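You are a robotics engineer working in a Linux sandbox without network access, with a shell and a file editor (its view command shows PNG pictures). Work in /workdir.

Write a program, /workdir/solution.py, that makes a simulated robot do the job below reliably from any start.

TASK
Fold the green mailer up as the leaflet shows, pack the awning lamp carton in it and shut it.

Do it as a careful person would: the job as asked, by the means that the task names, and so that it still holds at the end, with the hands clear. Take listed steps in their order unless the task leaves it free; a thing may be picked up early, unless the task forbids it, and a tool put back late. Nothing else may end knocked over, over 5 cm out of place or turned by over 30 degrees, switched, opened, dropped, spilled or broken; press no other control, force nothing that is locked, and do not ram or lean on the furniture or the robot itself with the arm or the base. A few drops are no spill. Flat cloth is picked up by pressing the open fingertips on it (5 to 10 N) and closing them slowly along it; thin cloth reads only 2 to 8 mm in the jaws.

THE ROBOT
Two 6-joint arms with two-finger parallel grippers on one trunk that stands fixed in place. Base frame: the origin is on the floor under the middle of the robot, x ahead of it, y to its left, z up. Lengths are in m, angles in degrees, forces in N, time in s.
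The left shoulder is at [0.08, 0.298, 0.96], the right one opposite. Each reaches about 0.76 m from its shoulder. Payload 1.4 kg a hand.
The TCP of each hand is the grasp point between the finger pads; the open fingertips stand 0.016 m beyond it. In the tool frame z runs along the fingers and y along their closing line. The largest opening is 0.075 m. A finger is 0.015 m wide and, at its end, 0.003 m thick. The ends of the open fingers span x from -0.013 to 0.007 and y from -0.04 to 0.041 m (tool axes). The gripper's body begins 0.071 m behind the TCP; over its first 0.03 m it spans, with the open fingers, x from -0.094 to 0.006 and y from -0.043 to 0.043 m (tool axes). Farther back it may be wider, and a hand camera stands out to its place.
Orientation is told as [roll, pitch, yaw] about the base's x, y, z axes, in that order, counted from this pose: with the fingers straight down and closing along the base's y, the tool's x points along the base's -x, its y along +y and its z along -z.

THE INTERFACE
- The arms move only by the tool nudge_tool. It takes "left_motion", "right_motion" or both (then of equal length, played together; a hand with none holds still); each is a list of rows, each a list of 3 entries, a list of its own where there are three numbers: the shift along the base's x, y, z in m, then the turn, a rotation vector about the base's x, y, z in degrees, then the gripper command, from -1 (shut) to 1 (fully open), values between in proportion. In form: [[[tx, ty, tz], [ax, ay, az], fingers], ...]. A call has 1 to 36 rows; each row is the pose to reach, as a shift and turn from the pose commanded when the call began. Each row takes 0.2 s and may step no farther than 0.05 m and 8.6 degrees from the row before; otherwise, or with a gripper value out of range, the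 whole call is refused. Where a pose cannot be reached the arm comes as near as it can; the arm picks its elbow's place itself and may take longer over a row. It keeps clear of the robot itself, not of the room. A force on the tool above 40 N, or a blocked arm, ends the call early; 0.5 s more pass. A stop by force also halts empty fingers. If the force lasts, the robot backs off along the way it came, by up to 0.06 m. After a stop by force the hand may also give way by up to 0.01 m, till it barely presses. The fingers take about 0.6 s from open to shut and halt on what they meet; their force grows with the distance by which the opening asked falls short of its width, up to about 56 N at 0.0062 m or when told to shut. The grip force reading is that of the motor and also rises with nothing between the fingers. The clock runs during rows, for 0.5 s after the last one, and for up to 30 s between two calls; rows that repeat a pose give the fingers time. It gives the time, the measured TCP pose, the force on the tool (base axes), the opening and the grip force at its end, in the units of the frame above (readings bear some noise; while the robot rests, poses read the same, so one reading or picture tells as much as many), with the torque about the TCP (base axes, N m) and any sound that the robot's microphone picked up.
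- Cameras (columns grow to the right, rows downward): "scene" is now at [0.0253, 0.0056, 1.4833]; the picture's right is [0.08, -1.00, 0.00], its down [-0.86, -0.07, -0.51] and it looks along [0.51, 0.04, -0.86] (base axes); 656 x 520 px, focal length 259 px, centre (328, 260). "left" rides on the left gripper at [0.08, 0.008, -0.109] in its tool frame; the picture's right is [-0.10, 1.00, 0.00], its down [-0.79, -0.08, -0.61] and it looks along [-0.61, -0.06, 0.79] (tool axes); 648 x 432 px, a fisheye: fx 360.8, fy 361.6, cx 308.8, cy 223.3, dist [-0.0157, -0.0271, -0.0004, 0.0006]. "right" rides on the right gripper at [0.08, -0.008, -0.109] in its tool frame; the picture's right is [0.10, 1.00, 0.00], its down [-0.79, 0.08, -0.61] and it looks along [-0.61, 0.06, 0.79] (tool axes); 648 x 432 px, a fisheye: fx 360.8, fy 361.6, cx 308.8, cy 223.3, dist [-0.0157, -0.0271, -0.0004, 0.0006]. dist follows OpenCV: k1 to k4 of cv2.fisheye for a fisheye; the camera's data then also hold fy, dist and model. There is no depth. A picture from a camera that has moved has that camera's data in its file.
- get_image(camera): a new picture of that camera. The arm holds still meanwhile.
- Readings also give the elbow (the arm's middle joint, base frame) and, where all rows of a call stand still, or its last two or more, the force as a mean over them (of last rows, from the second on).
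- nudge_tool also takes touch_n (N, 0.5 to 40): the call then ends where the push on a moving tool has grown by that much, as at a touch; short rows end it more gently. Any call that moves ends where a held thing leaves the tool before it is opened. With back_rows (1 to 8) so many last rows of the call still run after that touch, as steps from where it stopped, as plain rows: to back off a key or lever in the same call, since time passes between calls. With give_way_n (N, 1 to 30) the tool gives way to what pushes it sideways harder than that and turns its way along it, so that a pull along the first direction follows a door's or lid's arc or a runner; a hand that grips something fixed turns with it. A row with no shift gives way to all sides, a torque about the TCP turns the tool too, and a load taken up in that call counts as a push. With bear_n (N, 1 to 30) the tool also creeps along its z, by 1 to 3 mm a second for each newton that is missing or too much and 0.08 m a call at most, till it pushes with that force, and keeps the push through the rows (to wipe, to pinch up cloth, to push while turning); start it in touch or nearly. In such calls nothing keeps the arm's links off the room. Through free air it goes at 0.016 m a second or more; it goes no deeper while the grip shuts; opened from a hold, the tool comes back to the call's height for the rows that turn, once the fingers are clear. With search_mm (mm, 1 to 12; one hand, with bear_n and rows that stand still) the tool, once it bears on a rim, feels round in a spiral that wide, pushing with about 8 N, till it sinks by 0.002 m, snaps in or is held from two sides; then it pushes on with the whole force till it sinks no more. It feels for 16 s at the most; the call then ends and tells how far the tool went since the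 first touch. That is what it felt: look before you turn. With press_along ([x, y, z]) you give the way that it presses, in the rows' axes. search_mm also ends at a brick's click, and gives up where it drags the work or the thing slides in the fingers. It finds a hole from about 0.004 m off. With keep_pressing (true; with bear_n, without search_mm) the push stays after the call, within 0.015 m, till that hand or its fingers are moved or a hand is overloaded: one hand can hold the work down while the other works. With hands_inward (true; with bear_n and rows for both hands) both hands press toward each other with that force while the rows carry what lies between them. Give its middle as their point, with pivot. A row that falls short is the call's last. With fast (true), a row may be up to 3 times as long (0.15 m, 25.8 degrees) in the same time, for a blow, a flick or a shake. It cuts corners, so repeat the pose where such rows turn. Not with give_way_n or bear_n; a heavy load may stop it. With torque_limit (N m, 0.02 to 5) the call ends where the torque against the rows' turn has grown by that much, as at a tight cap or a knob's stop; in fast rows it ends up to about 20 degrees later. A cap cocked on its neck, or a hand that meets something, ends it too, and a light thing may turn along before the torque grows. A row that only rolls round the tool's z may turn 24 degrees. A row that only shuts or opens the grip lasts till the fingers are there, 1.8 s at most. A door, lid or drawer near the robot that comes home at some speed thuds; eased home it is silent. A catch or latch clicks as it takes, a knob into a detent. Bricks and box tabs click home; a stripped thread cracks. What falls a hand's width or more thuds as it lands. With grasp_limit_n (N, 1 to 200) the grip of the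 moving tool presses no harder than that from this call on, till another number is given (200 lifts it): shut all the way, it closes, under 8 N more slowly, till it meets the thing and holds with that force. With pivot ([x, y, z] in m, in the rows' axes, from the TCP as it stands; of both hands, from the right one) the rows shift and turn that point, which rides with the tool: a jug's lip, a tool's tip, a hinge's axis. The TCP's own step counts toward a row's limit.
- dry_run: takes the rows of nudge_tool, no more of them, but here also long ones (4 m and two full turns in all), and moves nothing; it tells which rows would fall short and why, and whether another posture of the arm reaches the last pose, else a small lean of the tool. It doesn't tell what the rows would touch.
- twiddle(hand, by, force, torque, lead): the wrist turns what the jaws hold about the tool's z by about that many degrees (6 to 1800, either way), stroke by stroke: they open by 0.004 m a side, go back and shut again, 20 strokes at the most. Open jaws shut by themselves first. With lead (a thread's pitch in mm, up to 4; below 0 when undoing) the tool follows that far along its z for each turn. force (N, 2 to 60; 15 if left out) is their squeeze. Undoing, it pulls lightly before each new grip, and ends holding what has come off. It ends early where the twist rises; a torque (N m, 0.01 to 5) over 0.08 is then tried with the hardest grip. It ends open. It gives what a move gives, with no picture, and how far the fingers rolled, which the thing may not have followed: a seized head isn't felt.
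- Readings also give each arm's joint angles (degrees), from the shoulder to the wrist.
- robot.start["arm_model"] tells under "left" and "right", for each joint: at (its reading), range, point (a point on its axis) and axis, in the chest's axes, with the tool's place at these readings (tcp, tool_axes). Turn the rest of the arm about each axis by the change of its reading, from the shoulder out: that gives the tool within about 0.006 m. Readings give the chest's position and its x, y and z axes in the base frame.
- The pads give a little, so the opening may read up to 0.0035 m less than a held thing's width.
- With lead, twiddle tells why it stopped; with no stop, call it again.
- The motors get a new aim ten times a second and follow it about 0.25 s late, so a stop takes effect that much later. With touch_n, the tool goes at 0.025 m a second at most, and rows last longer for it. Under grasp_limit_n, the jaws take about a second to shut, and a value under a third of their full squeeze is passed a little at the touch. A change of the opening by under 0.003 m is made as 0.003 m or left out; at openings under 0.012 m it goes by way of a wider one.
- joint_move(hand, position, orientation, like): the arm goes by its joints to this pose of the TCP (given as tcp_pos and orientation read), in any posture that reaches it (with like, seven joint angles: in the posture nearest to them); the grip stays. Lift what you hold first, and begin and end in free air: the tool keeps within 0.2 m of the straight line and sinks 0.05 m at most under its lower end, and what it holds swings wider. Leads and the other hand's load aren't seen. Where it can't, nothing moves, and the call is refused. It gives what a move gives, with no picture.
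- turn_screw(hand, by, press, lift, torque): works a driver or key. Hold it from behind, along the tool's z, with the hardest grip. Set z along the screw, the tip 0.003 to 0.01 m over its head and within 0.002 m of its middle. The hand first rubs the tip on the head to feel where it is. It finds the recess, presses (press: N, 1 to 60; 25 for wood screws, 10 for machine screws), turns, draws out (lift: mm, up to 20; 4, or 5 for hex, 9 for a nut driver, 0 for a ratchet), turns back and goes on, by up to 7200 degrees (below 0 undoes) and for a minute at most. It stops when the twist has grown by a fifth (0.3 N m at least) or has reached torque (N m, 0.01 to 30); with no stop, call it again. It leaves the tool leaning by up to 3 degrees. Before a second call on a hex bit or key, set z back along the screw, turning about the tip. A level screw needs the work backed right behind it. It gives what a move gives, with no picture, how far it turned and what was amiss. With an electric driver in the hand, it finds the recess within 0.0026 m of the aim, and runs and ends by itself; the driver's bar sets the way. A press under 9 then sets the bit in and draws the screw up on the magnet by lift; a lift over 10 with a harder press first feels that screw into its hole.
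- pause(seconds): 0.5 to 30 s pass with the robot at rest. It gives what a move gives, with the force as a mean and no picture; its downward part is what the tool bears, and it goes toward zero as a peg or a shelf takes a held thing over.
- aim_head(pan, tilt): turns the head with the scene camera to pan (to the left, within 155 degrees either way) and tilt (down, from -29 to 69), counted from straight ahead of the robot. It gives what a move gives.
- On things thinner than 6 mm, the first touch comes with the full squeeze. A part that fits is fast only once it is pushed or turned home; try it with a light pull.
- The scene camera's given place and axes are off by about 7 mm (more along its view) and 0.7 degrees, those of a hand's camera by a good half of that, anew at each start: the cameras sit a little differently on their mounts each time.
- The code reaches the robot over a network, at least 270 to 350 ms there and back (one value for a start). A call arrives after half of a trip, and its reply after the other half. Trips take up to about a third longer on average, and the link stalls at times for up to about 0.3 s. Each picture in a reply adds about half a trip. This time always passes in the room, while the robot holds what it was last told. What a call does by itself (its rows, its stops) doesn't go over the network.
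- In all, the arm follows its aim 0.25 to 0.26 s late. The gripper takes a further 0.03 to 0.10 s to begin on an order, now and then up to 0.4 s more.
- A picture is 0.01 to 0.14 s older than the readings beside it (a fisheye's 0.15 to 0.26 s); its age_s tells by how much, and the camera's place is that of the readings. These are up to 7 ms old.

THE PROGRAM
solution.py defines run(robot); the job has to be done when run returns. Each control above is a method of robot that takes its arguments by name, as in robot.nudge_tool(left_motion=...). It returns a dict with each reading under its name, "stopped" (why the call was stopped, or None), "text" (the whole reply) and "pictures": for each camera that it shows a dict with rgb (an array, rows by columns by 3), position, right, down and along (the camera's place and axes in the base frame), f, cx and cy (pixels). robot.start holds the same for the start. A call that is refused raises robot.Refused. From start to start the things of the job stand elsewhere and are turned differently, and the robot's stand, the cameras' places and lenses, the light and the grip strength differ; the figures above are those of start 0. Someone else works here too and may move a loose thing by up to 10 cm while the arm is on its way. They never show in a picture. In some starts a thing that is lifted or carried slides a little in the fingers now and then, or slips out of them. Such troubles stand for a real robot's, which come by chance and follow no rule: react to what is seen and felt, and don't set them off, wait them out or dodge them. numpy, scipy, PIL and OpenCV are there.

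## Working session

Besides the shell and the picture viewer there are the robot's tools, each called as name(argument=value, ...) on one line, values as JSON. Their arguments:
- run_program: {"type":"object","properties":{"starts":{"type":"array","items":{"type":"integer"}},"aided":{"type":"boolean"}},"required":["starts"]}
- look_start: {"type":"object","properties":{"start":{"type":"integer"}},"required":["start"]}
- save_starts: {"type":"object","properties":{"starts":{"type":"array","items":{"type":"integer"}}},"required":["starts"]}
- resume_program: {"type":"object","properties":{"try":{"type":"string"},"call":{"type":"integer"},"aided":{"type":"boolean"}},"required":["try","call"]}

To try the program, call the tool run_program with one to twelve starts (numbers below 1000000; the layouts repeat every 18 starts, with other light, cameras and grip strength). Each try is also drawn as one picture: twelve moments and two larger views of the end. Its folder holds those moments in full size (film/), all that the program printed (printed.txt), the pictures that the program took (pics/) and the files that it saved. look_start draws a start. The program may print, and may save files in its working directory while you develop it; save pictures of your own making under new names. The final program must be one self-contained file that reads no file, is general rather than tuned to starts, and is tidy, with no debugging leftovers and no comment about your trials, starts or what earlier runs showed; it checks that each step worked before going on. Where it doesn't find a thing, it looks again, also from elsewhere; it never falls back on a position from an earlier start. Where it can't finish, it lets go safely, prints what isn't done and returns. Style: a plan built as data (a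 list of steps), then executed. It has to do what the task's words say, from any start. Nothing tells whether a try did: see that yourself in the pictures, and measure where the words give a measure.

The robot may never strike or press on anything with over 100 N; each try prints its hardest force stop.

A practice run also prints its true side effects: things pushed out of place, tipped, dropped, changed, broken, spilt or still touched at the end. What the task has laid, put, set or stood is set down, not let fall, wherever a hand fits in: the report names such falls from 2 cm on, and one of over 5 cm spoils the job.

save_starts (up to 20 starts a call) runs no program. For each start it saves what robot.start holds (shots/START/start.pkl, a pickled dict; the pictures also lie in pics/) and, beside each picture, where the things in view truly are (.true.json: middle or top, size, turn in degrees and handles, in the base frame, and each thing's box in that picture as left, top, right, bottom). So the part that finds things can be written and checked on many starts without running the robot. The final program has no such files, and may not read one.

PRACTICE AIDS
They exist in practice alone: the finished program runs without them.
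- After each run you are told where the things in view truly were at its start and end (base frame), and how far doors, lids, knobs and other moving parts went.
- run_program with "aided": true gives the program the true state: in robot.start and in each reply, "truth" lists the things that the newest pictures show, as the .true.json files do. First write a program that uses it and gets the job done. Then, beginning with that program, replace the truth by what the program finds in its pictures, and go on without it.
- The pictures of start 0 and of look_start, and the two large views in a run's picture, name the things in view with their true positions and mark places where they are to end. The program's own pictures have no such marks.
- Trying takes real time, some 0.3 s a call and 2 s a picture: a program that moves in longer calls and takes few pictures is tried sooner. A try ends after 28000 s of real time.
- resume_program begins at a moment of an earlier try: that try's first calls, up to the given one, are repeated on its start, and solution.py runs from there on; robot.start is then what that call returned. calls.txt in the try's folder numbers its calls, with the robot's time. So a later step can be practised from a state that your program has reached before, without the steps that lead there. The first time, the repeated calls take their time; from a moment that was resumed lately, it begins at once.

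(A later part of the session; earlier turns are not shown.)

```bash
cd /workdir; cat src/folds.py
```

```text
# How stiff the creases are, in N m for each radian.
CREASE_STIFFNESS = {"front": 0.3, "back": 0.34, "lid": 0.28, "flap": 0.26, "ear": 0.058, "outer": 0.133, "wing": 0.12}


def rest_after(angle):
    """Where a crease springs back to."""
    return 0.59 * max(0, angle - 15)


def spring(name, angle, start):
    """The moment with which a crease resists when it is folded on from where it rested."""
    sense = np.sign(angle - start)
    bent = sense * angle - max(sense * start, 0.59 * (sense * angle - 15))
    return sense * CREASE_STIFFNESS[name.split()[-1]] * np.radians(bent + min(5, bent))


# Points on the shut fingers, from their tip. The profile gives z, the x of their back, and their half thickness.
FINGER_PROFILE = np.array([(-0.07, -0.094, 0.027), (-0.055, -0.075, 0.025), (-0.033, -0.045, 0.016), (-0.0111, -0.026, 0.0073),
                           (0.016, -0.0076, 0.0025)])
SHUT_FINGERS = np.array([(x, side * np.interp(z, *FINGER_PROFILE[:, [0, 2]].T), z - TIP) for z in np.linspace(-0.07, 0.016, 44)
                         for x in np.linspace(np.interp(z, *FINGER_PROFILE[:, :2].T), 0.006, 9) for side in (-1, 1)]
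                        + [(x, y, z - TIP) for x in np.linspace(-0.094, 0.006, 6) for y in (-0.043, 0.043) for z in (-0.071, -0.08, -0.09)])


def behind(names, angles, point, R, sense=1):
    """Where the tip of shut fingers is when they touch panels from outside, as near to a point of the first as can be."""
    placed = fold(angles)
    tip, normal = apply(placed[names[0]], point), sense * placed[names[0]][:3, 2]
    sunk = 0.0
    for name in names:
        points = apply(inverse(placed[name]), tip + SHUT_FINGERS @ R.T)
        sunk = max([sunk, *CARD / 2 + sense * (points[MAILER.beside(name, points) < 0, 2] - CARD / 2)])
    return tip - sunk * normal, normal


def fold_along(job, arm, at, stages, fine, most=2.8):
    """Follows a course in stages; `at` gives a loaded way and the direction in which it advances.
    Where the hand trails, the card is stiffer than thought, and it pushes harder."""
    gain = 1.0

    def scaled(x):
        w, onward = at(x)
        return w.but(push=w.push + (gain - 1) * (w.push @ onward) * onward)

    for a, b in zip(stages, stages[1:]):
        ways = list(map(scaled, steps(a, b, fine)))
        for _ in range(3):
            if not job.tries(arm, *ways, step=0.015):
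                return
            goal, onward = at(b)
            short, force = (goal.T - job.measured(arm))[:3, 3] @ onward, goal.push @ onward
            J = onward @ job.box[:3, :3].T @ jacobian(arm.side, arm.joints + arm.offset)[:3]
            missing = short / (J / JOINT_STIFFNESS @ J)
            trace('stage', round(b), 'short', round(short * 1e3), 'gain', round(gain, 2))
            gain = np.clip(gain + np.clip(missing, -2, 2) * force / (force ** 2 + 6), 0.8, most)
            if short < 0.008 or gain >= most:
                break
            ways = [job.now(arm).toward(scaled(b), 0.5), scaled(b)]


class Sweep:
    """The course of shut fingers that fold a panel from behind. They touch at `near`, or toward `far` while the table
    is in the way, and turn from the first of two postures to the last."""

    def __init__(self, job, names, near, far, start, to, postures):
        self.angle, self.names, self.near, self.far = dict(job.angle), names, vec(*near, 0), vec(*far, 0)
        self.start, self.to, self.postures = start, to, [pose(R) for R in postures]
        M = self.placed(start)[names[0]]
        outward = M[:3, :3] @ unit(self.far - self.near)
        self.flat = M[2, 2] > 0.8
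        self.aside = unit(outward * (1, 1, 0)) if self.flat else unit(0.6 * outward - M[:3, 2] * (1, 1, 0))

    def angles(self, angle):
        return {**self.angle, self.names[0]: angle}

    def placed(self, angle):
        return fold(self.angles(angle))

    def end(self, angle):
        return apply(self.placed(angle)[self.names[-1]], self.far)

    def at(self, angle, loaded=True):
        R = blend(self.postures[0], self.postures[-1], max(0, angle - self.start) / (self.to - self.start))[:3, :3]
        lowest = 0.005 + self.flat * (angle < 90) * 0.85 * (self.end(min(angle, 60)) - self.end(self.start))[2]
        for t in np.linspace(0, 1, 25):
            tip, normal = behind(self.names, self.angles(angle), self.near + t * (self.far - self.near), R)
            if tip[2] >= lowest:
                break
        on_edge = np.clip(normal @ R[:, 2] / -0.3, 0, 1)
        toward = unit(normal - 0.65 * on_edge * (normal @ R[:, 2]) * R[:, 2])
        pivot, axis = crease(self.names[0], self.angle)
        lever = max(np.cross(tip + on_edge * (self.end(angle) - tip) - pivot, toward) @ axis, 0.03)
        moment = spring(self.names[0], angle, self.angle[self.names[0]])
        return way(np.maximum(tip, (-1, -1, 0.004)), R, 0, push=loaded * toward * moment / lever)

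    def samples(self):
        return [(self.at(a), self.angles(a)) for a in np.linspace(self.to, self.start, 5)]

    def waiting(self, height=0.05):
        return self.at(self.start, False).but(shift=0.018 * self.aside + height * UP)

    def approach(self):
        under = self.at(self.start, False)
        if self.flat:
            return slip_under(under, self.aside)
        return [under.but(shift=a * self.aside + h * UP, pace=pace) for a, h, pace in ((0.018, 0.015, STEADY), (0.013, 0.003, GENTLE), (0, 0, 0.006))]

    def follow(self, job, arm, approach, wait=0):
        job.bend({self.names[0]: max(self.start, rest_after(self.to) * (1 + wait / 270))}, 7)
        job.go(arm, *approach, *map(self.at, steps(self.start, self.start + 20, 7)), step=0.015)
        trace('started')
        stages = [self.start + 20, *np.arange(self.to, min(self.start + 40, self.to - 1), -35)[::-1]]
        fold_along(job, arm, lambda a: (self.at(a), unit(self.at(a).push)), stages, 7)
        if wait:
            job.pause(wait)
        rest = rest_after(self.to) - 10
        free = self.at(rest, False)
        job.go(arm, *[self.at(a, False) for a in steps(self.to, rest, 25)], along(free, -0.03).but(shift=0.01 * UP),
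               along(free, -0.04).but(shift=0.06 * UP), step=0.02)


def sweep(job, arm, names, near, far, options, to):
    """Shut fingers get behind a panel and fold it; an option is one posture, or a first and a last."""

    def course(option):
        spots = [vec(*spot) * (MIRROR[arm.side], 1) for spot in (near, far)]
        return Sweep(job, [f"{arm.side} {name}" for name in names], *spots, job.angle[f"{arm.side} {names[0]}"], to, np.reshape(option, (-1, 3, 3)))

    def ways_of(c):
        return [*c.samples(), (c.waiting(0), {}), (c.waiting(), {})]

    option = first_with_room(job, arm, options, lambda o: ways_of(course(o)))
    arrive(job, arm, course(option).waiting())
    seen = course(option)
    expect(seen.end(seen.start)[2] > 0.006, f"the {seen.names[-1]} lies flat")
    seen.follow(job, arm, seen.approach())


def slanted(R, slants):
    return [R @ ry(-np.radians(a)) for a in slants]


def fold_back_ear(job, arm):
    sweep(job, arm, ["back ear"], (0.147, 0.093), (0.1665, 0.093), slanted(leaning(arm.out, 40, -AWAY), range(0, 41, 4)), 170)


def fold_front_ear(job, arm):
    out = arm.out
    options = [(leaning(k * out - AWAY, lean, camera), leaning(out, lean, camera))
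               for lean in (20, 30) for k in (2.5, 1.2) for camera in (out - 0.5 * AWAY, out, out - AWAY)]
    sweep(job, arm, ["front ear"], (0.15, -0.095), (0.166, -0.095), options, 168)


def fold_outer_wall(job, arm):
    sweep(job, arm, ["outer", "top", "inner"], (0.158, -0.005), (0.238, -0.005), slanted(leaning(arm.out, 45, -AWAY), range(8, 41, 4)), 92)


def rock(job, arm, degrees=14):
    """Presses the raised lid down a little, so that the blank rocks on its back crease and the front comes off the table.
    Gives the ways back."""

    def at(option, sunk):
        spot, R = option
        return way(behind(["lid"], {**job.angle, "back": job.angle["back"] - sunk}, vec(*spot, CARD), R, -1)[0], R, 0)

    options = [((u * MIRROR[arm.side], v), leaning(toward, lean, toward)) for v in (0.17, 0.15) for u in (0.05, 0.03)
               for lean in (25, 35, 45) for toward in (unit(arm.out - AWAY), unit(0.5 * arm.out - AWAY))]
    option = first_with_room(job, arm, options, lambda o: [
        (at(o, sunk), {"back": job.angle["back"] - max(0, sunk)}) for sunk in (-25, 0, degrees)])
    arrive(job, arm, at(option, -25))
    job.go(arm, *[at(option, sunk) for sunk in steps(-25, degrees, 4)], step=0.008)
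    trace('rocked')
    return [at(option, sunk) for sunk in steps(degrees, -20, 4)]


def raise_front(job, arm, to=148):
    """While the other hand rocks the blank backward, the fingers get under the front wall; then the other hand
    presses the floor down, and they fold the wall over."""
    helper, s, flat = job.other(arm), MIRROR[arm.side], job.angle["front"] < 12
    start = 33 if flat else job.angle["front"]

    def course_of(u, lean, first, last):
        postures = [leaning(-AWAY, a, arm.out) @ ry(-np.radians(slant)) for a, slant in ((lean, first), (30, last))]
        return Sweep(job, ["front"], (s * u, -0.119), (s * u, -0.1285), start, to, postures)

    def entry(c):
        R = c.postures[0][:3, :3]
        tips = [behind(c.names, c.angles(20), c.far + d * AWAY, R)[0] for d in np.arange(0, 0.06, 0.001)]
        return way(min(tips, key=lambda tip: abs((tip + SHUT_FINGERS @ R.T)[:, 2].min() - 0.001)) + 0.009 * AWAY, R, 0)

    def rooms_of(option):
        c, press = option
        yield from (room(job, helper, press, c.placed(a), partner=c.at(to)) for a in (to, 110, 90, 75, 60))
        yield from (room(job, arm, w, fold(angles), partner=press) for w, angles in c.samples())
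        yield from (room(job, arm, entry(c).but(shift=-0.024 * AWAY + h * UP), partner=press) for h in (0.01, 0.05))

    course, press = best_of([(course_of(u, lean, *slants), holding(job, helper, vec(s * (u - 0.008), 0.026, 0), posture, 21, -0.15 * AWAY))
                             for lean in (29, 22, 15) for u in (0.03, 0.0) for slants in ((20, 42), (28, 50), (15, 35))
                             for posture in ((80, 30, 60), (90, 35, 90), (70, 35, 70), (90, 44, 90), (80, 25, 40))], rooms_of, 0.015)
    if flat:
        under = entry(course)
        arrive(job, arm, under.but(shift=-0.02 * AWAY + 0.07 * UP))
        job.go(arm, under.but(shift=-0.027 * AWAY + 0.045 * UP))
        back_up = rock(job, helper)
        job.go(arm, under.but(shift=-0.024 * AWAY + 0.012 * UP), under.but(shift=0.006 * UP, pace=0.008), under.but(shift=-0.001 * UP, pace=GENTLE),
               *[under.but(shift=-0.001 * UP, push=t * (2.5 * AWAY - 4 * UP)) for t in (0.3, 0.7, 1)], step=0.015)
        trace('under')
        job.go(helper, *back_up, step=0.008)
        job.put(MAILER_AT, job.box @ pose(p=((job.measured(arm) - under.T)[1, 3] + 0.009) * AWAY), 0.005)
        travel(job, helper, slack(press).but(shift=0.07 * UP))
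    else:
        arrive(job, arm, course.waiting())
        arrive(job, helper, slack(press).but(shift=0.07 * UP))
    bear_down(job, helper, press, 0.008)
    course.follow(job, arm, [job.now(arm).toward(course.at(start), t) for t in (0.3, 0.6, 1)] if flat else course.approach(), 30)
    let_go(job, helper)


def turn_back(job, arm, options, press, need):
    """Pinches a back ear and turns the back wall up by it, pressing the ear down on the floor with some force.
    An option is the wall's and the ear's last angle, and the fingers' slant from the ear's length toward the wall's top.
    Gives the ways by which the wall is let back to an angle."""
    name, start = arm.side + " back ear", job.angle

    def angles(t, option):
        return {**start, "back": (1 - t) * start["back"] + t * option[0], name: start[name] + min(1, 2 * t) * (option[1] - start[name])}

    def at(t, option, loaded=True):
        now, slant = angles(t, option), np.radians(option[2])
        M = fold(now)[name]
        R = M[:3, :3] @ aim(-np.cos(slant) * arm.out - np.sin(slant) * AWAY, np.sin(slant) * arm.out - np.cos(slant) * AWAY)
        w = way(apply(M, (EAR_U + 0.04) * arm.out + vec(0, HALF_V + 0.03, CARD / 2)) + 0.008 * R[:, 2], R, 0)
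        push = -loaded * min(1, 4 * t) * (0.25 + 0.75 * t ** 6) * min(press, 0.055 / give(job, arm, w, UP)) * UP
        moment = loaded * spring("back", now["back"], start["back"]) * (1 - (press > 0) * t ** 6)
        return w.but(push=push, twist=moment * RIGHT + np.cross(-0.05 * arm.out, push))

    option = first_with_room(job, arm, options, lambda o: [
        (along(at(0, o), -0.06).but(opening=0.04), {}), (at(0, o).but(opening=0.04), {}), (at(1, o), angles(1, o))], need)
    pinch(job, arm, lambda: at(0, option, False))
    start = dict(job.angle)
    job.bend({"back": option[0], name: option[1]}, 2)
    path = [at(t, option) for t in steps(0, 1, 0.05)]
    job.go(arm, *path, path[-1], step=0.015)
    trace('stands', option)
    return lambda angle: [at(t, option, False) for t in steps(1, max(0, (angle - start["back"]) / (option[0] - start["back"])), 0.15)]


def raise_back(job, arm, wait):
    """Folds the back wall up as far as the hand can take it from where it rests."""
    name = arm.side + " back ear"
    wall, ear = job.angle["back"], job.angle[name]
    options = [(to, bent, slant) for to in (91, 84, 77, 70, 60, 50) for bent in (90, 60, 35) for slant in range(56, -9, -8) if to > wall + 5]
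    ways_back = turn_back(job, arm, options, 0, 0.012)
    if wait:
        job.pause(wait)
    rest = rest_after(job.angle["back"]) * (1 + wait / 240)
    job.bend({"back": max(wall, rest - 3), name: ear}, 7)
    job.go(arm, *ways_back(rest), step=0.015)
    unpinch(job, arm)


def stand_back(job, arm):
    """Holds the back wall upright and the mailer down."""
    ear = min(job.angle[arm.side + " back ear"], 88)
    turn_back(job, arm, [(90, bent, slant) for bent in (ear, 80, 72) for slant in range(48, 23, -4)], 16, 0.008)
    arm.keep_holding()


def ease_back(job, arm, degrees=3.5):
    """Turns the held back wall a little off its stop, where its edges would be in the way of the side walls' tops."""
    point, axis = crease("back")
    on_stop, held, turned = arm.measured(), job.now(arm), 0.0
    pressed = np.cross(apply(held.T, TIP * UP) - point, held.push) @ axis
    held = held.but(twist=held.twist + (spring("back", 88, 40) - pressed - held.twist @ axis) * axis)
    for _ in range(3):
        held = held.carried(about(point, axis, turned - degrees))
        job.go(arm, held, held)
        turned = np.degrees(rotvec(on_stop[:3, :3] @ arm.measured()[:3, :3].T)) @ job.box[:3, :3] @ axis
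        trace('eased', round(turned, 1))
        if turned > degrees - 1:
            break
    arm.keep_holding()


# The course of a roll: all three creases together, the outer wall, the hand's lean, its push inward and down.
ROLL = np.array([(100, 30, 55, 0.3, 0), (140, 55, 55, 0.5, 0), (158, 72, 48, 1.2, 0.3), (178, 91, 30, 2.2, 0.8),
                 (205, 91, 18, 1, 1.8), (235, 91, 0, 0, 2), (270, 91, 0, 0, 2)])


def roll(job, arm):
    """One finger rolls the inner wall over the ears and down while the other raises the outer wall; then they squeeze the two."""
    names = outer, _, inner = [f"{arm.side} {n}" for n in ("outer", "top", "inner")]
    if job.angle[outer] > 75:
        return take_wall(job, arm)

    def course(turned):
        return [np.interp(turned, ROLL[:, 0], column) for column in ROLL.T[1:]]

    def angles(turned):
        rise, done = course(turned)[0], min(1, (turned - first.sum()) / max(20, 150 - first.sum()))
        return dict(zip(names, (1 - done) * first * turned / first.sum() + done * vec(rise, (turned - rise) / 2, (turned - rise) / 2)))

    def at(turned, slant, loaded=True):
        _, lean, inward, down = course(turned)
        R, placed = leaning(arm.out, lean, -AWAY) @ ry(-np.radians(slant)), fold(angles(turned))
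        tip = behind([inner], angles(turned), (INNER_U + 0.044) * arm.out - 0.012 * AWAY, R)[0]
        across = R[:, 1] * np.sign(R[:, 1] @ arm.out)
        to_wall = -apply(inverse(placed[outer]), tip)[2] / min(-1e-3, placed[outer][:3, 2] @ across)
        opening = np.interp(turned, (145, 165), (OPEN, min(OPEN, to_wall)))
        return way(tip, R, opening, -arm.out, push=-loaded * (inward * arm.out + down * UP))

    def beside_it(slant):
        return at(first.sum(), slant, False).but(shift=0.02 * arm.out)

    first = vec(*(job.angle[name] for name in names))
    slant = first_with_room(job, arm, range(6, 35, 4), lambda g: [(beside_it(g), {})] + [(at(a, g), angles(a)) for a in (140, 160, 200, 235, 270)])
    arrive(job, arm, beside_it(slant).but(shift=0.02 * arm.out + 0.03 * UP))
    first = vec(*(job.angle[name] for name in names))
    job.bend(dict(zip(names, np.maximum(first, (50, 20, 25)))), 15)
    job.go(arm, beside_it(slant), *[at(a, slant) for a in steps(first.sum(), 180, 7)], step=0.015, grip=20)
    trace('over')
    job.go(arm, *[at(a, slant) for a in steps(180, 225, 6)], step=0.015)
    trace('half')
    job.go(arm, *[at(a, slant) for a in steps(225, 270, 6)], *[at(270, slant).but(opening=0)] * 3, step=0.015)
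    trace('squeezed')
    home = at(270, slant, False).but(opening=0)
    for k in range(4):
        if 0.0105 < arm.opening < 0.035:
            job.go(arm, *[home.carried(about(apply(home.T, TIP * UP), AWAY, k * a)) for a in (0, 1, 2, 0, -2, -1, 0, 0)], grip=200)
            trace('hard')
    expect(0.004 < arm.opening < 0.015, f"the {inner} wall has not gone down")
    job.bend(dict(zip(names, (90, 80, 100))), 3)


def lock_wall(job, arm, clicks):
    """Rolls a side wall, and rocks it with a light grip till so many tabs have clicked into their slots. The hand keeps hold."""
    roll(job, arm)
    here = slack(job.now(arm))
    tip = apply(here.T, TIP * UP)
    for k in range(6):
        if job.clicks >= clicks:
            break
        if k in (2, 4):
            job.go(arm, here, here, here, grip=200)
        rocked = [here.carried(about(tip, AWAY, a * (1 + k / 5))) for a in (0, 0, 0, 2, 4, 2, 0, -2, -4, -2, 0)]
        job.go(arm, *[w.but(push=-2 * UP) for w in rocked], grip=4 + k % 2 * 3)
        trace('seat', k)
    job.go(arm, here, here, grip=200)
    expect(job.clicks >= clicks, f"the {arm.side} tabs have not clicked")
    job.fix({name: 90 for name in ("front", "back", *[f"{arm.side} {n}" for n in ("front ear", "back ear", "outer", "top", "inner")])})


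def press_top(job, arm):
    """Shut fingers press a doubled wall's top down."""
    options = [way(0.1035 * arm.out + vec(0, -0.01, 0.068), leaning(-AWAY, lean, -AWAY), 0) for lean in (10, 20, 30)]
    w = first_with_room(job, arm, options, lambda w: [(w.but(shift=0.02 * UP), {})])
    arrive(job, arm, w.but(shift=0.035 * UP))
    job.tries(arm, w.but(shift=0.012 * UP), w.but(pace=GENTLE), *[w.but(push=-f * UP) for f in (2, 5, 8, 11, 14, 17, 17, 17)])
    trace('pressed')
    job.go(arm, w, w.but(shift=0.04 * UP))
```

```bash
cd /workdir; cat src/carton.py src/plan.py
```

```text
HALF_TURNS = [pose(rz(a)) for a in (0, np.pi)]

# Grips across the carton's width, in its frame: the hand's lean along it, its place along it, and the camera's side.
CARTON_GRIPS = [way(vec(shift, 0, 0.002 - 0.008 * np.cos(np.radians(lean))), leaning(-RIGHT, lean, camera * RIGHT), OPEN)
                for lean, shift, camera in ((24, -0.02, -1), (32, -0.02, -1), (24, -0.008, -1), (12, -0.02, -1), (0, 0.015, 1),
                                            (15, 0, 1), (30, -0.01, 1), (42, -0.025, -1), (42, -0.025, 1))]


def carton_move(job, arm, goals, skews=((0, 0),), need=0.01):
    """How much room a hand has to take the carton and set it down, with its grip and its ways there.
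    The jaws may be tilted and turned a little against the carton, which then settles in them."""
    placed, found = fold(job.angle), []

    def rooms_of(w):
        return (room(job, arm, w.but(shift=h * UP), placed) for h in (0, 0.06))

    for grip in CARTON_GRIPS:
        takes = [grip.carried(inverse(job.box) @ job.carton @ H @ pose(rz(np.radians(b)) @ rx(np.radians(a)))) for a, b in skews for H in HALF_TURNS]
        puts = [grip.but(opening=0.062).carried(inverse(job.box) @ goal @ H) for goal in goals for H in HALF_TURNS]
        take, put = (best_of(ways, rooms_of, need) for ways in (takes, puts))
        found.append((min(*rooms_of(take), *rooms_of(put)), grip, take, put))
        if found[-1][0] >= need:
            break
    return max(found, key=lambda f: f[0])


def move_carton(job, arm, grip, take, put):
    """Takes the carton and sets it down; if the way is barred, it is set back."""
    on_carton = take.carried(inverse(job.carton) @ job.box)
    arrive(job, arm, take.but(shift=0.06 * UP))
    take = on_carton.carried(inverse(job.box) @ job.carton)
    job.go(arm, take.but(shift=0.03 * UP), take, step=0.012)
    job.go(arm, *[take.but(opening=0)] * 3, grip=9 + 3 * min(job.attempt, 2))
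    trace('taken')
    expect(arm.opening > 0.045, "the jaws have missed the carton")
    arm.load, job.belief.carton_on_table = apply(inverse(grip.T), CARTON_POINTS), False
    try:
        for goal in (put, put, take):
            if arm.opening > 0.045 and carry(job, arm, goal.but(opening=0)):
                job.tries(arm, goal, goal, goal.but(shift=0.06 * UP), grip=200, step=0.02)
                return
        raise Failed("the carton has slipped from the jaws")
    finally:
        arm.load = None
        job.put(CARTON_AT, arm.measured() @ inverse(grip.T), 0.012)


def carry(job, arm, held):
    """Lifts the held carton, takes it over its place and lowers it till it bears; tells whether it got there."""
    try:
        job.go(arm, slack(job.now(arm)).but(shift=max(0, 0.075 - job.now(arm).T[2, 3]) * UP), step=0.02)
        arrive(job, arm, held.but(shift=0.085 * UP))
    except Failed:
        return False
    job.tries(arm, held.but(shift=0.08 * UP), held.but(shift=0.012 * UP), held.but(push=-UP, pace=GENTLE), step=0.015)
    trace('set')
    return arm.opening > 0.045 and job.measured(arm)[2, 3] < held.T[2, 3] + 0.015


def draw_carton(job, arm):
    """Shut fingers reach over the carton's far edge and draw it toward the shoulder."""
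    inward = unit((arm_base(arm.side) - job.carton[:3, 3]) * (1, 1, 0))
    near = np.sign(inward @ job.carton[:3, :3])

    def at(option, distance, force=0):
        tip = apply(job.carton, vec(0.032, -CARTON_SIZE[1] / 2, 0) * near + 0.012 * UP) - 0.018 * inward
        R = leaning(inward, option[0], inward) @ rz(np.radians(option[1]))
        return way(tip + distance * inward, R, 0, push=force * (0.4 * inward - UP)).carried(inverse(job.box))

    option = first_with_room(job, arm, [(lean, roll) for lean in range(30, 76, 3) for roll in (0, 45, -45, 70, -70)], lambda o: [
        (at(o, d, 2).but(shift=h * UP), {}) for d in (0, 0.08) for h in (0, 0.025)], 0.008)
    arrive(job, arm, at(option, 0).but(shift=0.025 * UP))
    job.go(arm, at(option, 0).but(shift=0.02 * UP), at(option, 0).but(pace=GENTLE), at(option, 0, 2), at(option, 0.08, 2),
           at(option, 0.08), at(option, 0.075).but(shift=0.05 * UP), step=0.012)
    job.put(CARTON_AT, pose(p=0.06 * inward) @ job.carton, 0.02)


def bare_places(job, arm):
    """Poses for the carton on the bare table, handy for an arm and clear of the work; the best first."""
    handy = vec(0.34, -0.23 * MIRROR[arm.side])

    def merit(T):
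        points = apply(T, CARTON_POINTS)
        spare = min(job.table.from_edge(points) - 0.02, job.table.from_others(points) - 0.04, from_work(job, points) - 0.015, 0)
        return 10 * min(spare, job.table.from_leaflet(points).min() - 0.08) - np.linalg.norm(T[:2, 3] - handy)

    shifts = [vec(x, y * MIRROR[arm.side]) for x in np.arange(-0.06, 0.25, 0.03) for y in np.arange(-0.33, 0.07, 0.03)]
    places = sorted((place_at(*handy + shift, yaw) @ CARTON_LYING for shift in shifts for yaw in (0, 45, 90, 135)), key=merit, reverse=True)
    return places[:10]


def set_aside(job, arm):
    """Brings the carton to a bare place beside the work, or at least nearer."""
    free, *move = carton_move(job, arm, bare_places(job, arm), [(0, 0), *[(a, b) for a in (0, -12, 12) for b in (-15, 15)]])
    trace('aside', round(free, 3))
    if free > 0.008:
        move_carton(job, arm, *move)
    else:
        draw_carton(job, arm)


def pack(job, arm):
    """Lays the carton in the box, if the hand can take it there from where it lies; else it is brought to a better place."""
    free, *move = carton_move(job, arm, [job.box @ pose(p=(0, v, CARD)) @ CARTON_LYING for v in (-0.004, -0.01)], need=0.008)
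    trace('packing', round(free, 3))
    if free < 0.004:
        return set_aside(job, arm)
    move_carton(job, arm, *move)
    for make_way in (stand_by, park):
        make_way(job, arm)
        view = job.view()
        found, share = search(view, job.table.evidence(view, CARTON), CARTON, CARTON_FACES, job.carton, 90)
        trace('packed', round(share, 2), (1e3 * (inverse(job.box) @ found)[:2, 3]).round())
        if share > 0.5:
            job.put(CARTON_AT, found)
            job.belief.carton_on_table = np.any(np.abs(inverse(job.box) @ found)[:2, 3] > (0.045, 0.045))
            return


def survey(job):
    """Finds the things with the head's camera, and learns the cameras' errors from a first look of each hand."""
    for arm in job.arms.values():
        park(job, arm)
    for pan, tilt in ((0, 58), (-25, 54), (25, 54), (0, 42), (0, 68)):
        job.note(job.robot.aim_head(pan=pan, tilt=tilt))
        view = job.view()
        mailer, seen = search(view, table_map(view, view.colours.evidence[MAILER]), MAILER, FLAT, job.box, 180)
        covered = silhouette(view, MAILER, carried(mailer, FLAT))
        if seen > 0.6 and view.colours.wood.mean() > 0.01:
            evidence = Table(view, covered).evidence(view, CARTON)
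            carton, seen = search(view, evidence, CARTON, CARTON_FACES, place_at(0.55, 0, 0) @ CARTON_LYING, 90)
        if seen > 0.6:
            break
    expect(seen > 0.6, "the mailer or the carton is not to be seen")
    covered += silhouette(view, CARTON, carried(carton, CARTON_FACES))
    job.table = Table(view, covered)
    job.put(MAILER_AT, mailer, 0.03)
    job.put(CARTON_AT, carton, 0.03)
    job.belief.absorb(view)
    job.recall()
    for arm in job.arms.values():
        stand_by(job, arm)
        job.look(arm)
    job.belief.set_camera(view)
    job.table = Table(view, covered)


# Where the hands work beside the blank, and where the table must bear it and the fingers.
HAND_SPOTS = np.array([(u, v, 0) for u, v in both_halves([(END_U, 0), (0.17, 0.093)])])
BORNE = np.array([(u, v, 0) for u, v in both_halves([(END_U + 0.012, 0), (0.05, -LID_V - 0.012)])])


def from_work(job, points):
    """How far points lie outside the room that the work needs, from where the blank is to where it is folded up."""
    points, places = points * (1, 1, 0) + TABLE * UP, [job.box, *job.places]
    passed = [blend(places[0], places[1], 0.5), *places]
    local = np.vstack([apply(inverse(T), points) for T in passed])
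    spots = np.vstack([apply(T, HAND_SPOTS) for T in job.places])
    return min(MAILER.clearance(FLAT, local).min() - 0.03, np.linalg.norm(points[:, None] - spots, axis=2).min() - 0.1)


def work_places(job, side):
    """For the arm of one side as the nearer one: how poor the best places for the work are; where the blank can lie flat;
    and where it is folded up once its lid is off the table."""
    table, s = job.table, MIRROR[side]
    raised = np.vstack([apply(M, MAILER.rings[name]) for name, M in fold({"back": 36}).items()])
    blank = np.vstack([MAILER.points[::3], HAND_SPOTS * 1.08])
    options = sorted((((x - 0.41) / 0.03) ** 2 + ((y - 0.17) / 0.04) ** 2 + (turn_by / 12) ** 2, x, -s * y, turn_by - 90)
                     for x in np.arange(0.41, 0.5, 0.01) for y in np.arange(0.09, 0.26, 0.01) for turn_by in range(-25, 26, 5))
    best = np.inf, None, None
    for cost, *where in options:
        if cost > best[0]:
            break
        T = place_at(*where)
        nearer = [T @ pose(p=-d * AWAY) for d in np.arange(0.04 if table.from_edge(apply(T, -0.1 * AWAY[None])) > 0.02 else 0, 0.116, 0.005)]
        flat = next((F for F in nearer if table.from_leaflet(apply(F, MAILER.rings["flap"])).min() > 0.008), nearer[-1])
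        lacking = vec(0.015 - min(table.from_others(apply(P, blank)) for P in (T, flat)), 0.015 - table.from_leaflet(apply(T, raised)).min(),
                      0.012 - table.from_edge(apply(T, BORNE)), 0.012 - table.from_edge(apply(flat, BORNE[[0, 3]])))
        cost += np.sum((np.maximum(lacking, 0) / 0.003) ** 2)
        if cost < best[0]:
            best = cost, flat, T
    return best[0] + ((best[2][1, 3] - job.box[1, 3]) / 0.15) ** 2, *best[1:]


class Step:
    """An action of one arm. A step with a goal is left out while that holds, and is checked by a look afterward."""

    def __init__(self, action, arm, *arguments, goal=None, tries=2):
        self.action, self.arm, self.arguments, self.goal, self.tries = action, arm, arguments, goal, tries


def make_plan(job):
    """The stages of the job, each with its steps. The near arm is the one on whose side the mailer is folded."""
    places = {side: work_places(job, side) for side in SIDES}
    near = job.arms[min(SIDES, key=lambda side: places[side][0])]
    far, s = job.other(near), MIRROR[near.side]
    job.places = flat, work = places[near.side][1:]
    packer = min((near, far), key=lambda arm: np.linalg.norm(arm_base(arm.side) - job.carton[:3, 3]) - 0.15 * (arm is far))
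    trace('plan', near.side, packer.side, round(places[near.side][0], 1), [(*T[:2, 3].round(3).tolist(), round(bearing(T))) for T in job.places])

    def bent(name, least):
        return lambda: job.angle[name] > least

    def lies_at(T, distance=0.025, degrees=6):
        return lambda: close_to(job.box, T, distance, degrees)

    def moved(arm, x, y, turn_by):
        T = place_at(x, -s * y, -90 - s * turn_by)
        return Step(move_box, arm, T, goal=lambda: lies_at(T)() and not gripping(arm))

    def started(side, name):
        return Step(pry, near, f"{side} {name}", goal=bent(f"{side} {name}", 7), tries=4)

    def locked(arm, clicks):
        return Step(lock_wall, arm, clicks, goal=lambda: arm.side + " inner" in job.belief.fixed)

    def back_ear(arm, u):
        return [started(arm.side, "back ear"), Step(stand_by, arm), Step(hold_blank, job.other(arm), u, 0.05),
                Step(fold_back_ear, arm, goal=bent(arm.side + " back ear", 72)), Step(stand_by, job.other(arm))]

    def front_ear(arm):
        return [front_held(job.other(arm)), Step(fold_front_ear, arm, goal=bent(arm.side + " front ear", 68)),
                Step(fold_outer_wall, arm, goal=bent(arm.side + " outer", 30)), Step(stand_by, arm)]

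    def front_held(arm):
        return Step(hold_front, arm, goal=lambda: arm.holding)

    cleared = Step(set_aside, packer, goal=lambda: from_work(job, apply(job.carton, CARTON_POINTS)) > 0, tries=4)
    laid_out = [cleared, Step(park, far), started(near.side, "back ear"), Step(drag, near, near.side + " back ear", flat, goal=lies_at(flat))]
    return [
        ("lay the blank out and start its side panels",
         [*laid_out, started(near.side, "inner"), started(far.side, "back ear"), started(far.side, "inner")]),
        ("crease the near back ear", back_ear(near, 0.03)),
        ("crease the far back ear", back_ear(far, 0.02)),
        ("raise the back wall",
         [Step(hold_blank, far, 0.05, -0.03), Step(raise_back, near, 0, goal=bent("back", 15)),
          Step(raise_back, near, 30, goal=bent("back", 35)), Step(let_go, far), Step(park, far)]),
        ("draw the blank to the work place",
         [cleared, started(near.side, "inner"), Step(drag, near, near.side + " inner", work, goal=lies_at(work, 0.02, 5))]),
        ("raise the front wall", [Step(raise_front, far, goal=bent("front", 68), tries=1), Step(stand_by, far)]),
        ("fold the far front ear in", [*front_ear(far), Step(release_front, near), Step(stand_by, near)]),
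        ("fold the near front ear in", front_ear(near)[:-1]),
        ("roll the far side wall in",
         [front_held(far), Step(stand_back, near), Step(set_front, far, tries=1), Step(ease_back, near, tries=1), locked(far, 2),
          Step(unpinch, near)]),
        ("roll the near side wall in",
         [Step(take_wall, far, goal=lambda: gripping(far)), locked(near, 4), Step(unpinch, near), Step(press_top, near), Step(stand_by, near)]),
        ("fold the near wing",
         [moved(far, 0.39, 0.17, 24), Step(press_top, far), Step(hold_box, far, {"lid": 2, near.side + " wing": 120}),
          Step(fold_wing, near, goal=bent(near.side + " wing", 85)), Step(stand_by, far)]),
        ("fold the tuck flap and the far wing",
         [moved(near, 0.37, 0.14, -18), Step(hold_box, near, {"lid": -25, "flap": 60, far.side + " wing": 120}),
          Step(fold_flap, far, goal=bent("flap", 30)), Step(fold_wing, far, goal=bent(far.side + " wing", 85)),
          Step(stand_by, far), Step(stand_by, near)]),
        ("pack the carton", [Step(pack, packer, goal=lambda: not job.belief.carton_on_table, tries=5)]),
        ("shut the lid", [Step(close_lid, near, goal=bent("lid", 80), tries=1)]),
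    ]


def do_step(job, step):
    for job.attempt in range(step.tries):
        if step.goal and step.goal():
            return
        trace('==', step.action.__name__, step.arm.side[0], *[a for a in step.arguments if isinstance(a, str)])
        try:
            step.action(job, step.arm, *step.arguments)
            if not step.goal:
                return
        except Failed as failure:
            print(f"{step.action.__name__}: {failure}")
            withdraw(job, step.arm)
        job.look(step.arm)
    expect(step.goal and step.goal(), f"{step.action.__name__} has not worked")


def recover(job):
    """Frees both hands and looks at the mailer anew."""
    for arm in job.arms.values():
        withdraw(job, arm)
    job.bend({name: angle for name, angle in job.angle.items() if name not in job.belief.fixed and "top" not in name and abs(angle) > 4}, 18)
    job.look()
    for arm in job.arms.values():
        try:
            stand_by(job, arm)
        except Failed:
            withdraw(job, arm)
    job.look(*job.arms.values())


def do_stage(job, title, stage, rounds=3):
    """Tells whether a stage got done; after a failure it is begun again with free hands."""
    for _ in range(rounds):
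        try:
            for step in stage:
                do_step(job, step)
            return True
        except Failed as failure:
            print(f"{title}: {failure}")
            recover(job)
    return False


def run(robot):
    job = Job(robot)
    try:
        survey(job)
        plan = make_plan(job)
        while plan and do_stage(job, *plan[0]):
            plan.pop(0)
        print("Not done: " + "; ".join(title for title, _ in plan) if plan else "The mailer is folded, packed and shut.")
        for arm in job.arms.values():
            park(job, arm)
    except (Failed, robot.Refused) as failure:
        print(f"Given up: {failure}")
        for arm in job.arms.values():
            withdraw(job, arm)
```

```bash
cd /workdir; cat sim/run.py sim/extra.py; wc sim/world.py; cat exp/job.py
```

```text
"""usage: run.py prog.py start [k=v ...]"""
import sys,time,os
sys.path[:0]=['/workdir/sim','/workdir/tools']
from world import *
from mont import montage
def trial(prog,start,out=None,extra={},**par):
    W=World(start,**par); out=out or f'/tmp/sim{start}'; os.makedirs(out,exist_ok=True); src=open(prog).read(); os.chdir(out)
    G={'SIM':W,**extra}; exec(compile(src,prog,'exec'),G); W.job=G['run'](W); return W,G
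if __name__=='__main__':
    par={k:(v if k in('st','arm') else eval(v)) for k,v in (a.split('=',1) for a in sys.argv[3:])}; t=time.time(); par.setdefault('film',1); par.setdefault('blind',1); keep=par.pop('keep',20)
    if 'st' in par: par['angles']=json.load(open('/workdir/sim/states.json'))[str(par.pop('st'))]
    W,G=trial(os.path.abspath(sys.argv[1]),int(sys.argv[2]),**par)
    print(open('log.txt').read()); print('sim',round(W.d.time),'real',round(time.time()-t),{k:round(v,2) for k,v in W.P.items() if k in('k','mu_f','mu_c','sett')})
    if W.film: montage([f for _,f in W.film][-keep:],'/workdir/out/film.png',cols=4,labels=[l for l,_ in W.film][-keep:])
    if getattr(W,'cuts',None): montage(W.cuts[-35:],'/workdir/out/cut.png',cols=7,labels=['']*35)
def read_joints(reply, side):
    a, s = np.radians(reply[side + "_joint angles"]), MIRROR[side]
    return vec(s * a[0], a[1], a[3] - np.pi / 2, a[4] - np.pi / 2, s * (a[5] - np.pi / 2), s * a[6])



def rays(self, pixels):
    d = (pixels - self.centre) / self.focal
    if self.dist is None:
        v = np.dstack([d, np.ones(d.shape[:2])]); return v / np.linalg.norm(v, axis=2, keepdims=True)
    r = np.maximum(np.linalg.norm(d, axis=-1, keepdims=True), 1e-9); a = np.linspace(0, 1.45, 300); a = np.interp(r, self.bend(a), a)
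    return np.dstack([d / r * np.sin(a), np.cos(a)])
View.rays = rays
  204  1247 21596 sim/world.py
import pickle
np.set_printoptions(precision=4, suppress=True, linewidth=170)
_out=open('log.txt','w')
def print(*a): _out.write(' '.join(map(str,a))+'\n'); _out.flush()
SIM=globals().get('SIM')
GRID=[vec(0,0,0,a,b,c)*np.pi/180 for a in sorted(np.arange(-7.5,7.6,1.5),key=abs) for b in sorted(np.arange(-7.5,7.6,1.5),key=abs) for c in (0,-4,4)]
SHORT={'front wall':'front','back wall':'back','lid':'lid','tuck flap':'flap'}
for _s in SIDES:
    SHORT.update({_s+' front ear':_s+' front ear',_s+' back ear':_s+' back ear',_s+' outer wall':_s+' outer',_s+' wall top':_s+' top',_s+' inner wall':_s+' inner',_s+' lid wing':_s+' wing'})
ABBR={n:''.join(w[0] for w in n.split()).upper() if ' ' in n else n for n in PANELS}
class Failed(Exception): pass
class Job(Rig):
    def __init__(self,robot):
        super().__init__(robot); self.angles={n:0.0 for n in PANELS if n!='floor'}; self.when={}; self.calls=0; self.clicks=0; self.log=[]; self.states={}; self.seen=set(); self.t0=time.time(); self.memo={}; self.shown={}
        self.leaflet=place_at(*(SIM.leaflet if SIM else (0.677,0.185,-90))); self.truth(robot.start); self.box=self.true_box; self.angle=dict(self.angles)
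        if not (SIM and SIM.P.get('blind')) and 'STATE' not in globals():
            for s,a in self.arms.items(): a.mount=fit_mount(View(robot.start['pictures'][s]),s,0.075)[0]
        if 'STATE' in globals():
            st=pickle.loads(STATE)
            for s,a in self.arms.items(): a.__dict__.update(st.pop(s)); a.holding=a.holding and Way(**a.holding)
            self.__dict__.update(st)
    def truth(self,r):
        for t in r.get('truth') or []:
            n=t['name'][13:]
            if t['name']=='green mailer': self.true_box=pose(rz(np.radians(t['yaw'])),[t['centre'][0],t['centre'][1],0.74]); self.tilt=(t['tilt'],round(t['centre'][2]*1e3-741.5))
            elif n in SHORT: self.angles[SHORT[n]]=t['now']; self.when[SHORT[n]]=self.calls
            elif 'carton' in t['name']: self.carton=pose(rz(np.radians(t['yaw'])),t['centre'])
    def state(self): return pickle.dumps({**{s:{**vars(a),'holding':a.holding and vars(a.holding)} for s,a in self.arms.items()},**{k:getattr(self,k) for k in ('calls','seen','box','angle','angles','true_box','memo','carton')}})
    def note(self,r):
        (super().note(r) if 'left_opening' in r else None); self.truth(r); self.calls+=1; self.clicks+=r['text'].count('click'); self.states[self.calls]=self.state()
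        extra=[l for l in r['text'].split('\n') if l.strip() and not l.startswith(('left_','right_','chest','head','time_s','stops so far','left joints','right joints'))]
        if extra and not r.get('pictures'): print('   TEXT',self.calls,' '.join(extra)[:230])
        self.log.append(dict(call=self.calls,want={s:a.want for s,a in self.arms.items()},offset={s:a.offset for s,a in self.arms.items()},r=r,box=self.true_box,angles=dict(self.angles)))
    def go(self,arm,*ways,step=FAST,degrees=0,must=True,**kw):
        ways=[w.but(pace=min(w.pace,step)) for w in ways]
        for w in ways:
            q,room=solve(arm.side,self.box@w.T)
            if room<0 and not SIM: print('   NO ROOM',arm.side,np.degrees(q).round()); break
        o=self.other(arm)
        if o.holding and not o.push.any(): h=o.holding; self.move({o:[h.but(push=t*h.push,twist=t*h.twist) for t in (0.3,0.6,0.85,1)]})
        ok=self.move({arm:[w.carried(self.box) for w in ways]},**kw); self.expect(ok or not must,'stopped'); return ok
    def expect(self,ok,what):
        if not ok: raise Failed(what)
    def now(self,arm): return arm.wanted().carried(inverse(self.box))
    def tips(self,arm):
        T=inverse(self.true_box)@(SIM.body(arm.side+'T') if SIM else arm.measured())
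        return apply(T,vec(0,0,TIP))
    def show(self,tag,**kw):
        if not SIM and globals().get('PICS') and tag not in ('tilted','pinched','caught','landed','narrowed','stage'):
            for c in PICS: self.note(self.robot.get_image(camera=c))
        B=self.true_box
        print(f"[{self.calls}] {tag} {self.reply['time_s']:.0f}s @{B[0,3]*1e3:.0f},{B[1,3]*1e3:.0f},{np.degrees(np.arctan2(B[1,0],B[0,0])):.0f}"+(f' tilt{self.tilt}' if self.tilt[0] or abs(self.tilt[1])>1 else ''),
              ' '.join(f"{s[0]}{(self.tips(a)*1e3).round().astype(int).tolist()}w{a.opening*1e3:.0f}".replace(' ','') for s,a in self.arms.items() if self.tips(a)[2]<0.2 or a.opening<0.07),
              ' '.join(f'{ABBR[k]}={v:.0f}' for k,v in self.angles.items() if abs(v-self.shown.get(k,0))>2.5))
        if SIM and SIM.P.get('contacts'): print('      ',' '.join(f'{a}|{b}:{f:.1f}' for (a,b),f in sorted(SIM.contacts().items(),key=lambda x:-x[1])[:12] if f>0.4 and 'carton' not in a).replace('left','L').replace('right','R'))
        self.shown={k:v if abs(v-self.shown.get(k,0))>2.5 else self.shown.get(k,0) for k,v in self.angles.items()}
        if SIM and SIM.P.get('film'): SIM.film.append((tag,SIM.shot(**{**SIM.P.get('view',{}),**kw})))
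    def look(self,arm):
        s=arm.side
        if SIM and SIM.P.get('blind'):
            self.note(self.robot.pause(seconds=0.2)); self.box=self.true_box; self.angle=dict(self.angles); e=SIM.P.get('err',0)
            arm.offset=solve(s,pose(p=SIM.rng.normal(0,e,3))@SIM.body(s+'T'))[0]-arm.joints; return
        if globals().get('PICS'): [self.note(self.robot.get_image(camera=c)) for c in ('scene',self.other(arm).side)]
        r=self.robot.get_image(camera=s); self.note(r); V=View(r['pictures'][s]); self.box=self.true_box; self.angle=dict(self.angles)
        first=s not in self.seen; self.seen.add(s); q=arm.joints; M=arm.mount; dq0=arm.offset; C0=inverse(arm.measured()@M)@self.box; x0=np.zeros(6)
        if first:
            k=best_overlap(V,[nudged(x)@C0 for x in GRID],fold(self.angle))
            F=Fit([(V,lambda x:nudged(x)@C0)],lambda x:self.angle,[0.015]*3+[0.07]*3,GRID[k],reaches=(24,16,10,6))
            x0=solve(s,self.box@inverse(nudged(F.x)@C0)@inverse(M))[0]-q-dq0
        F=Fit([(V,lambda x:inverse(forward(s,q+dq0+x)@M)@self.box)],lambda x:self.angle,np.radians([1,1,1,2,2,2])*(3 if first else 0.6),x0,reaches=(20,12,6,3))
        before=arm.measured()
        if F.count>30: arm.offset=dq0+F.x
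        print('   look',s,F.count,round(F.rms,2),np.degrees(arm.offset).round(1),'moved',(self.box[:3,:3].T@(arm.measured()-before)[:3,3]*1000).round(1))
        self.states[self.calls]=self.state()
    def bare_places(self,arm): return [pose(rz(np.radians(a)),(0.33,-0.22*MIRROR[arm.side],0.756)) for a in (90,45,135,0)]
    def refresh(self): self.box=self.true_box; self.angle=dict(self.angles)
def run(robot):
    job=Job(robot)
    try: main(job)
    except Failed as e: job.show('FAILED '+str(e))
    except Exception:
        import traceback; print(traceback.format_exc())
    if not SIM: pickle.dump(dict(log=job.log,states=job.states),open('log.pkl','wb')); print('real',round(time.time()-job.t0))
    return job
```

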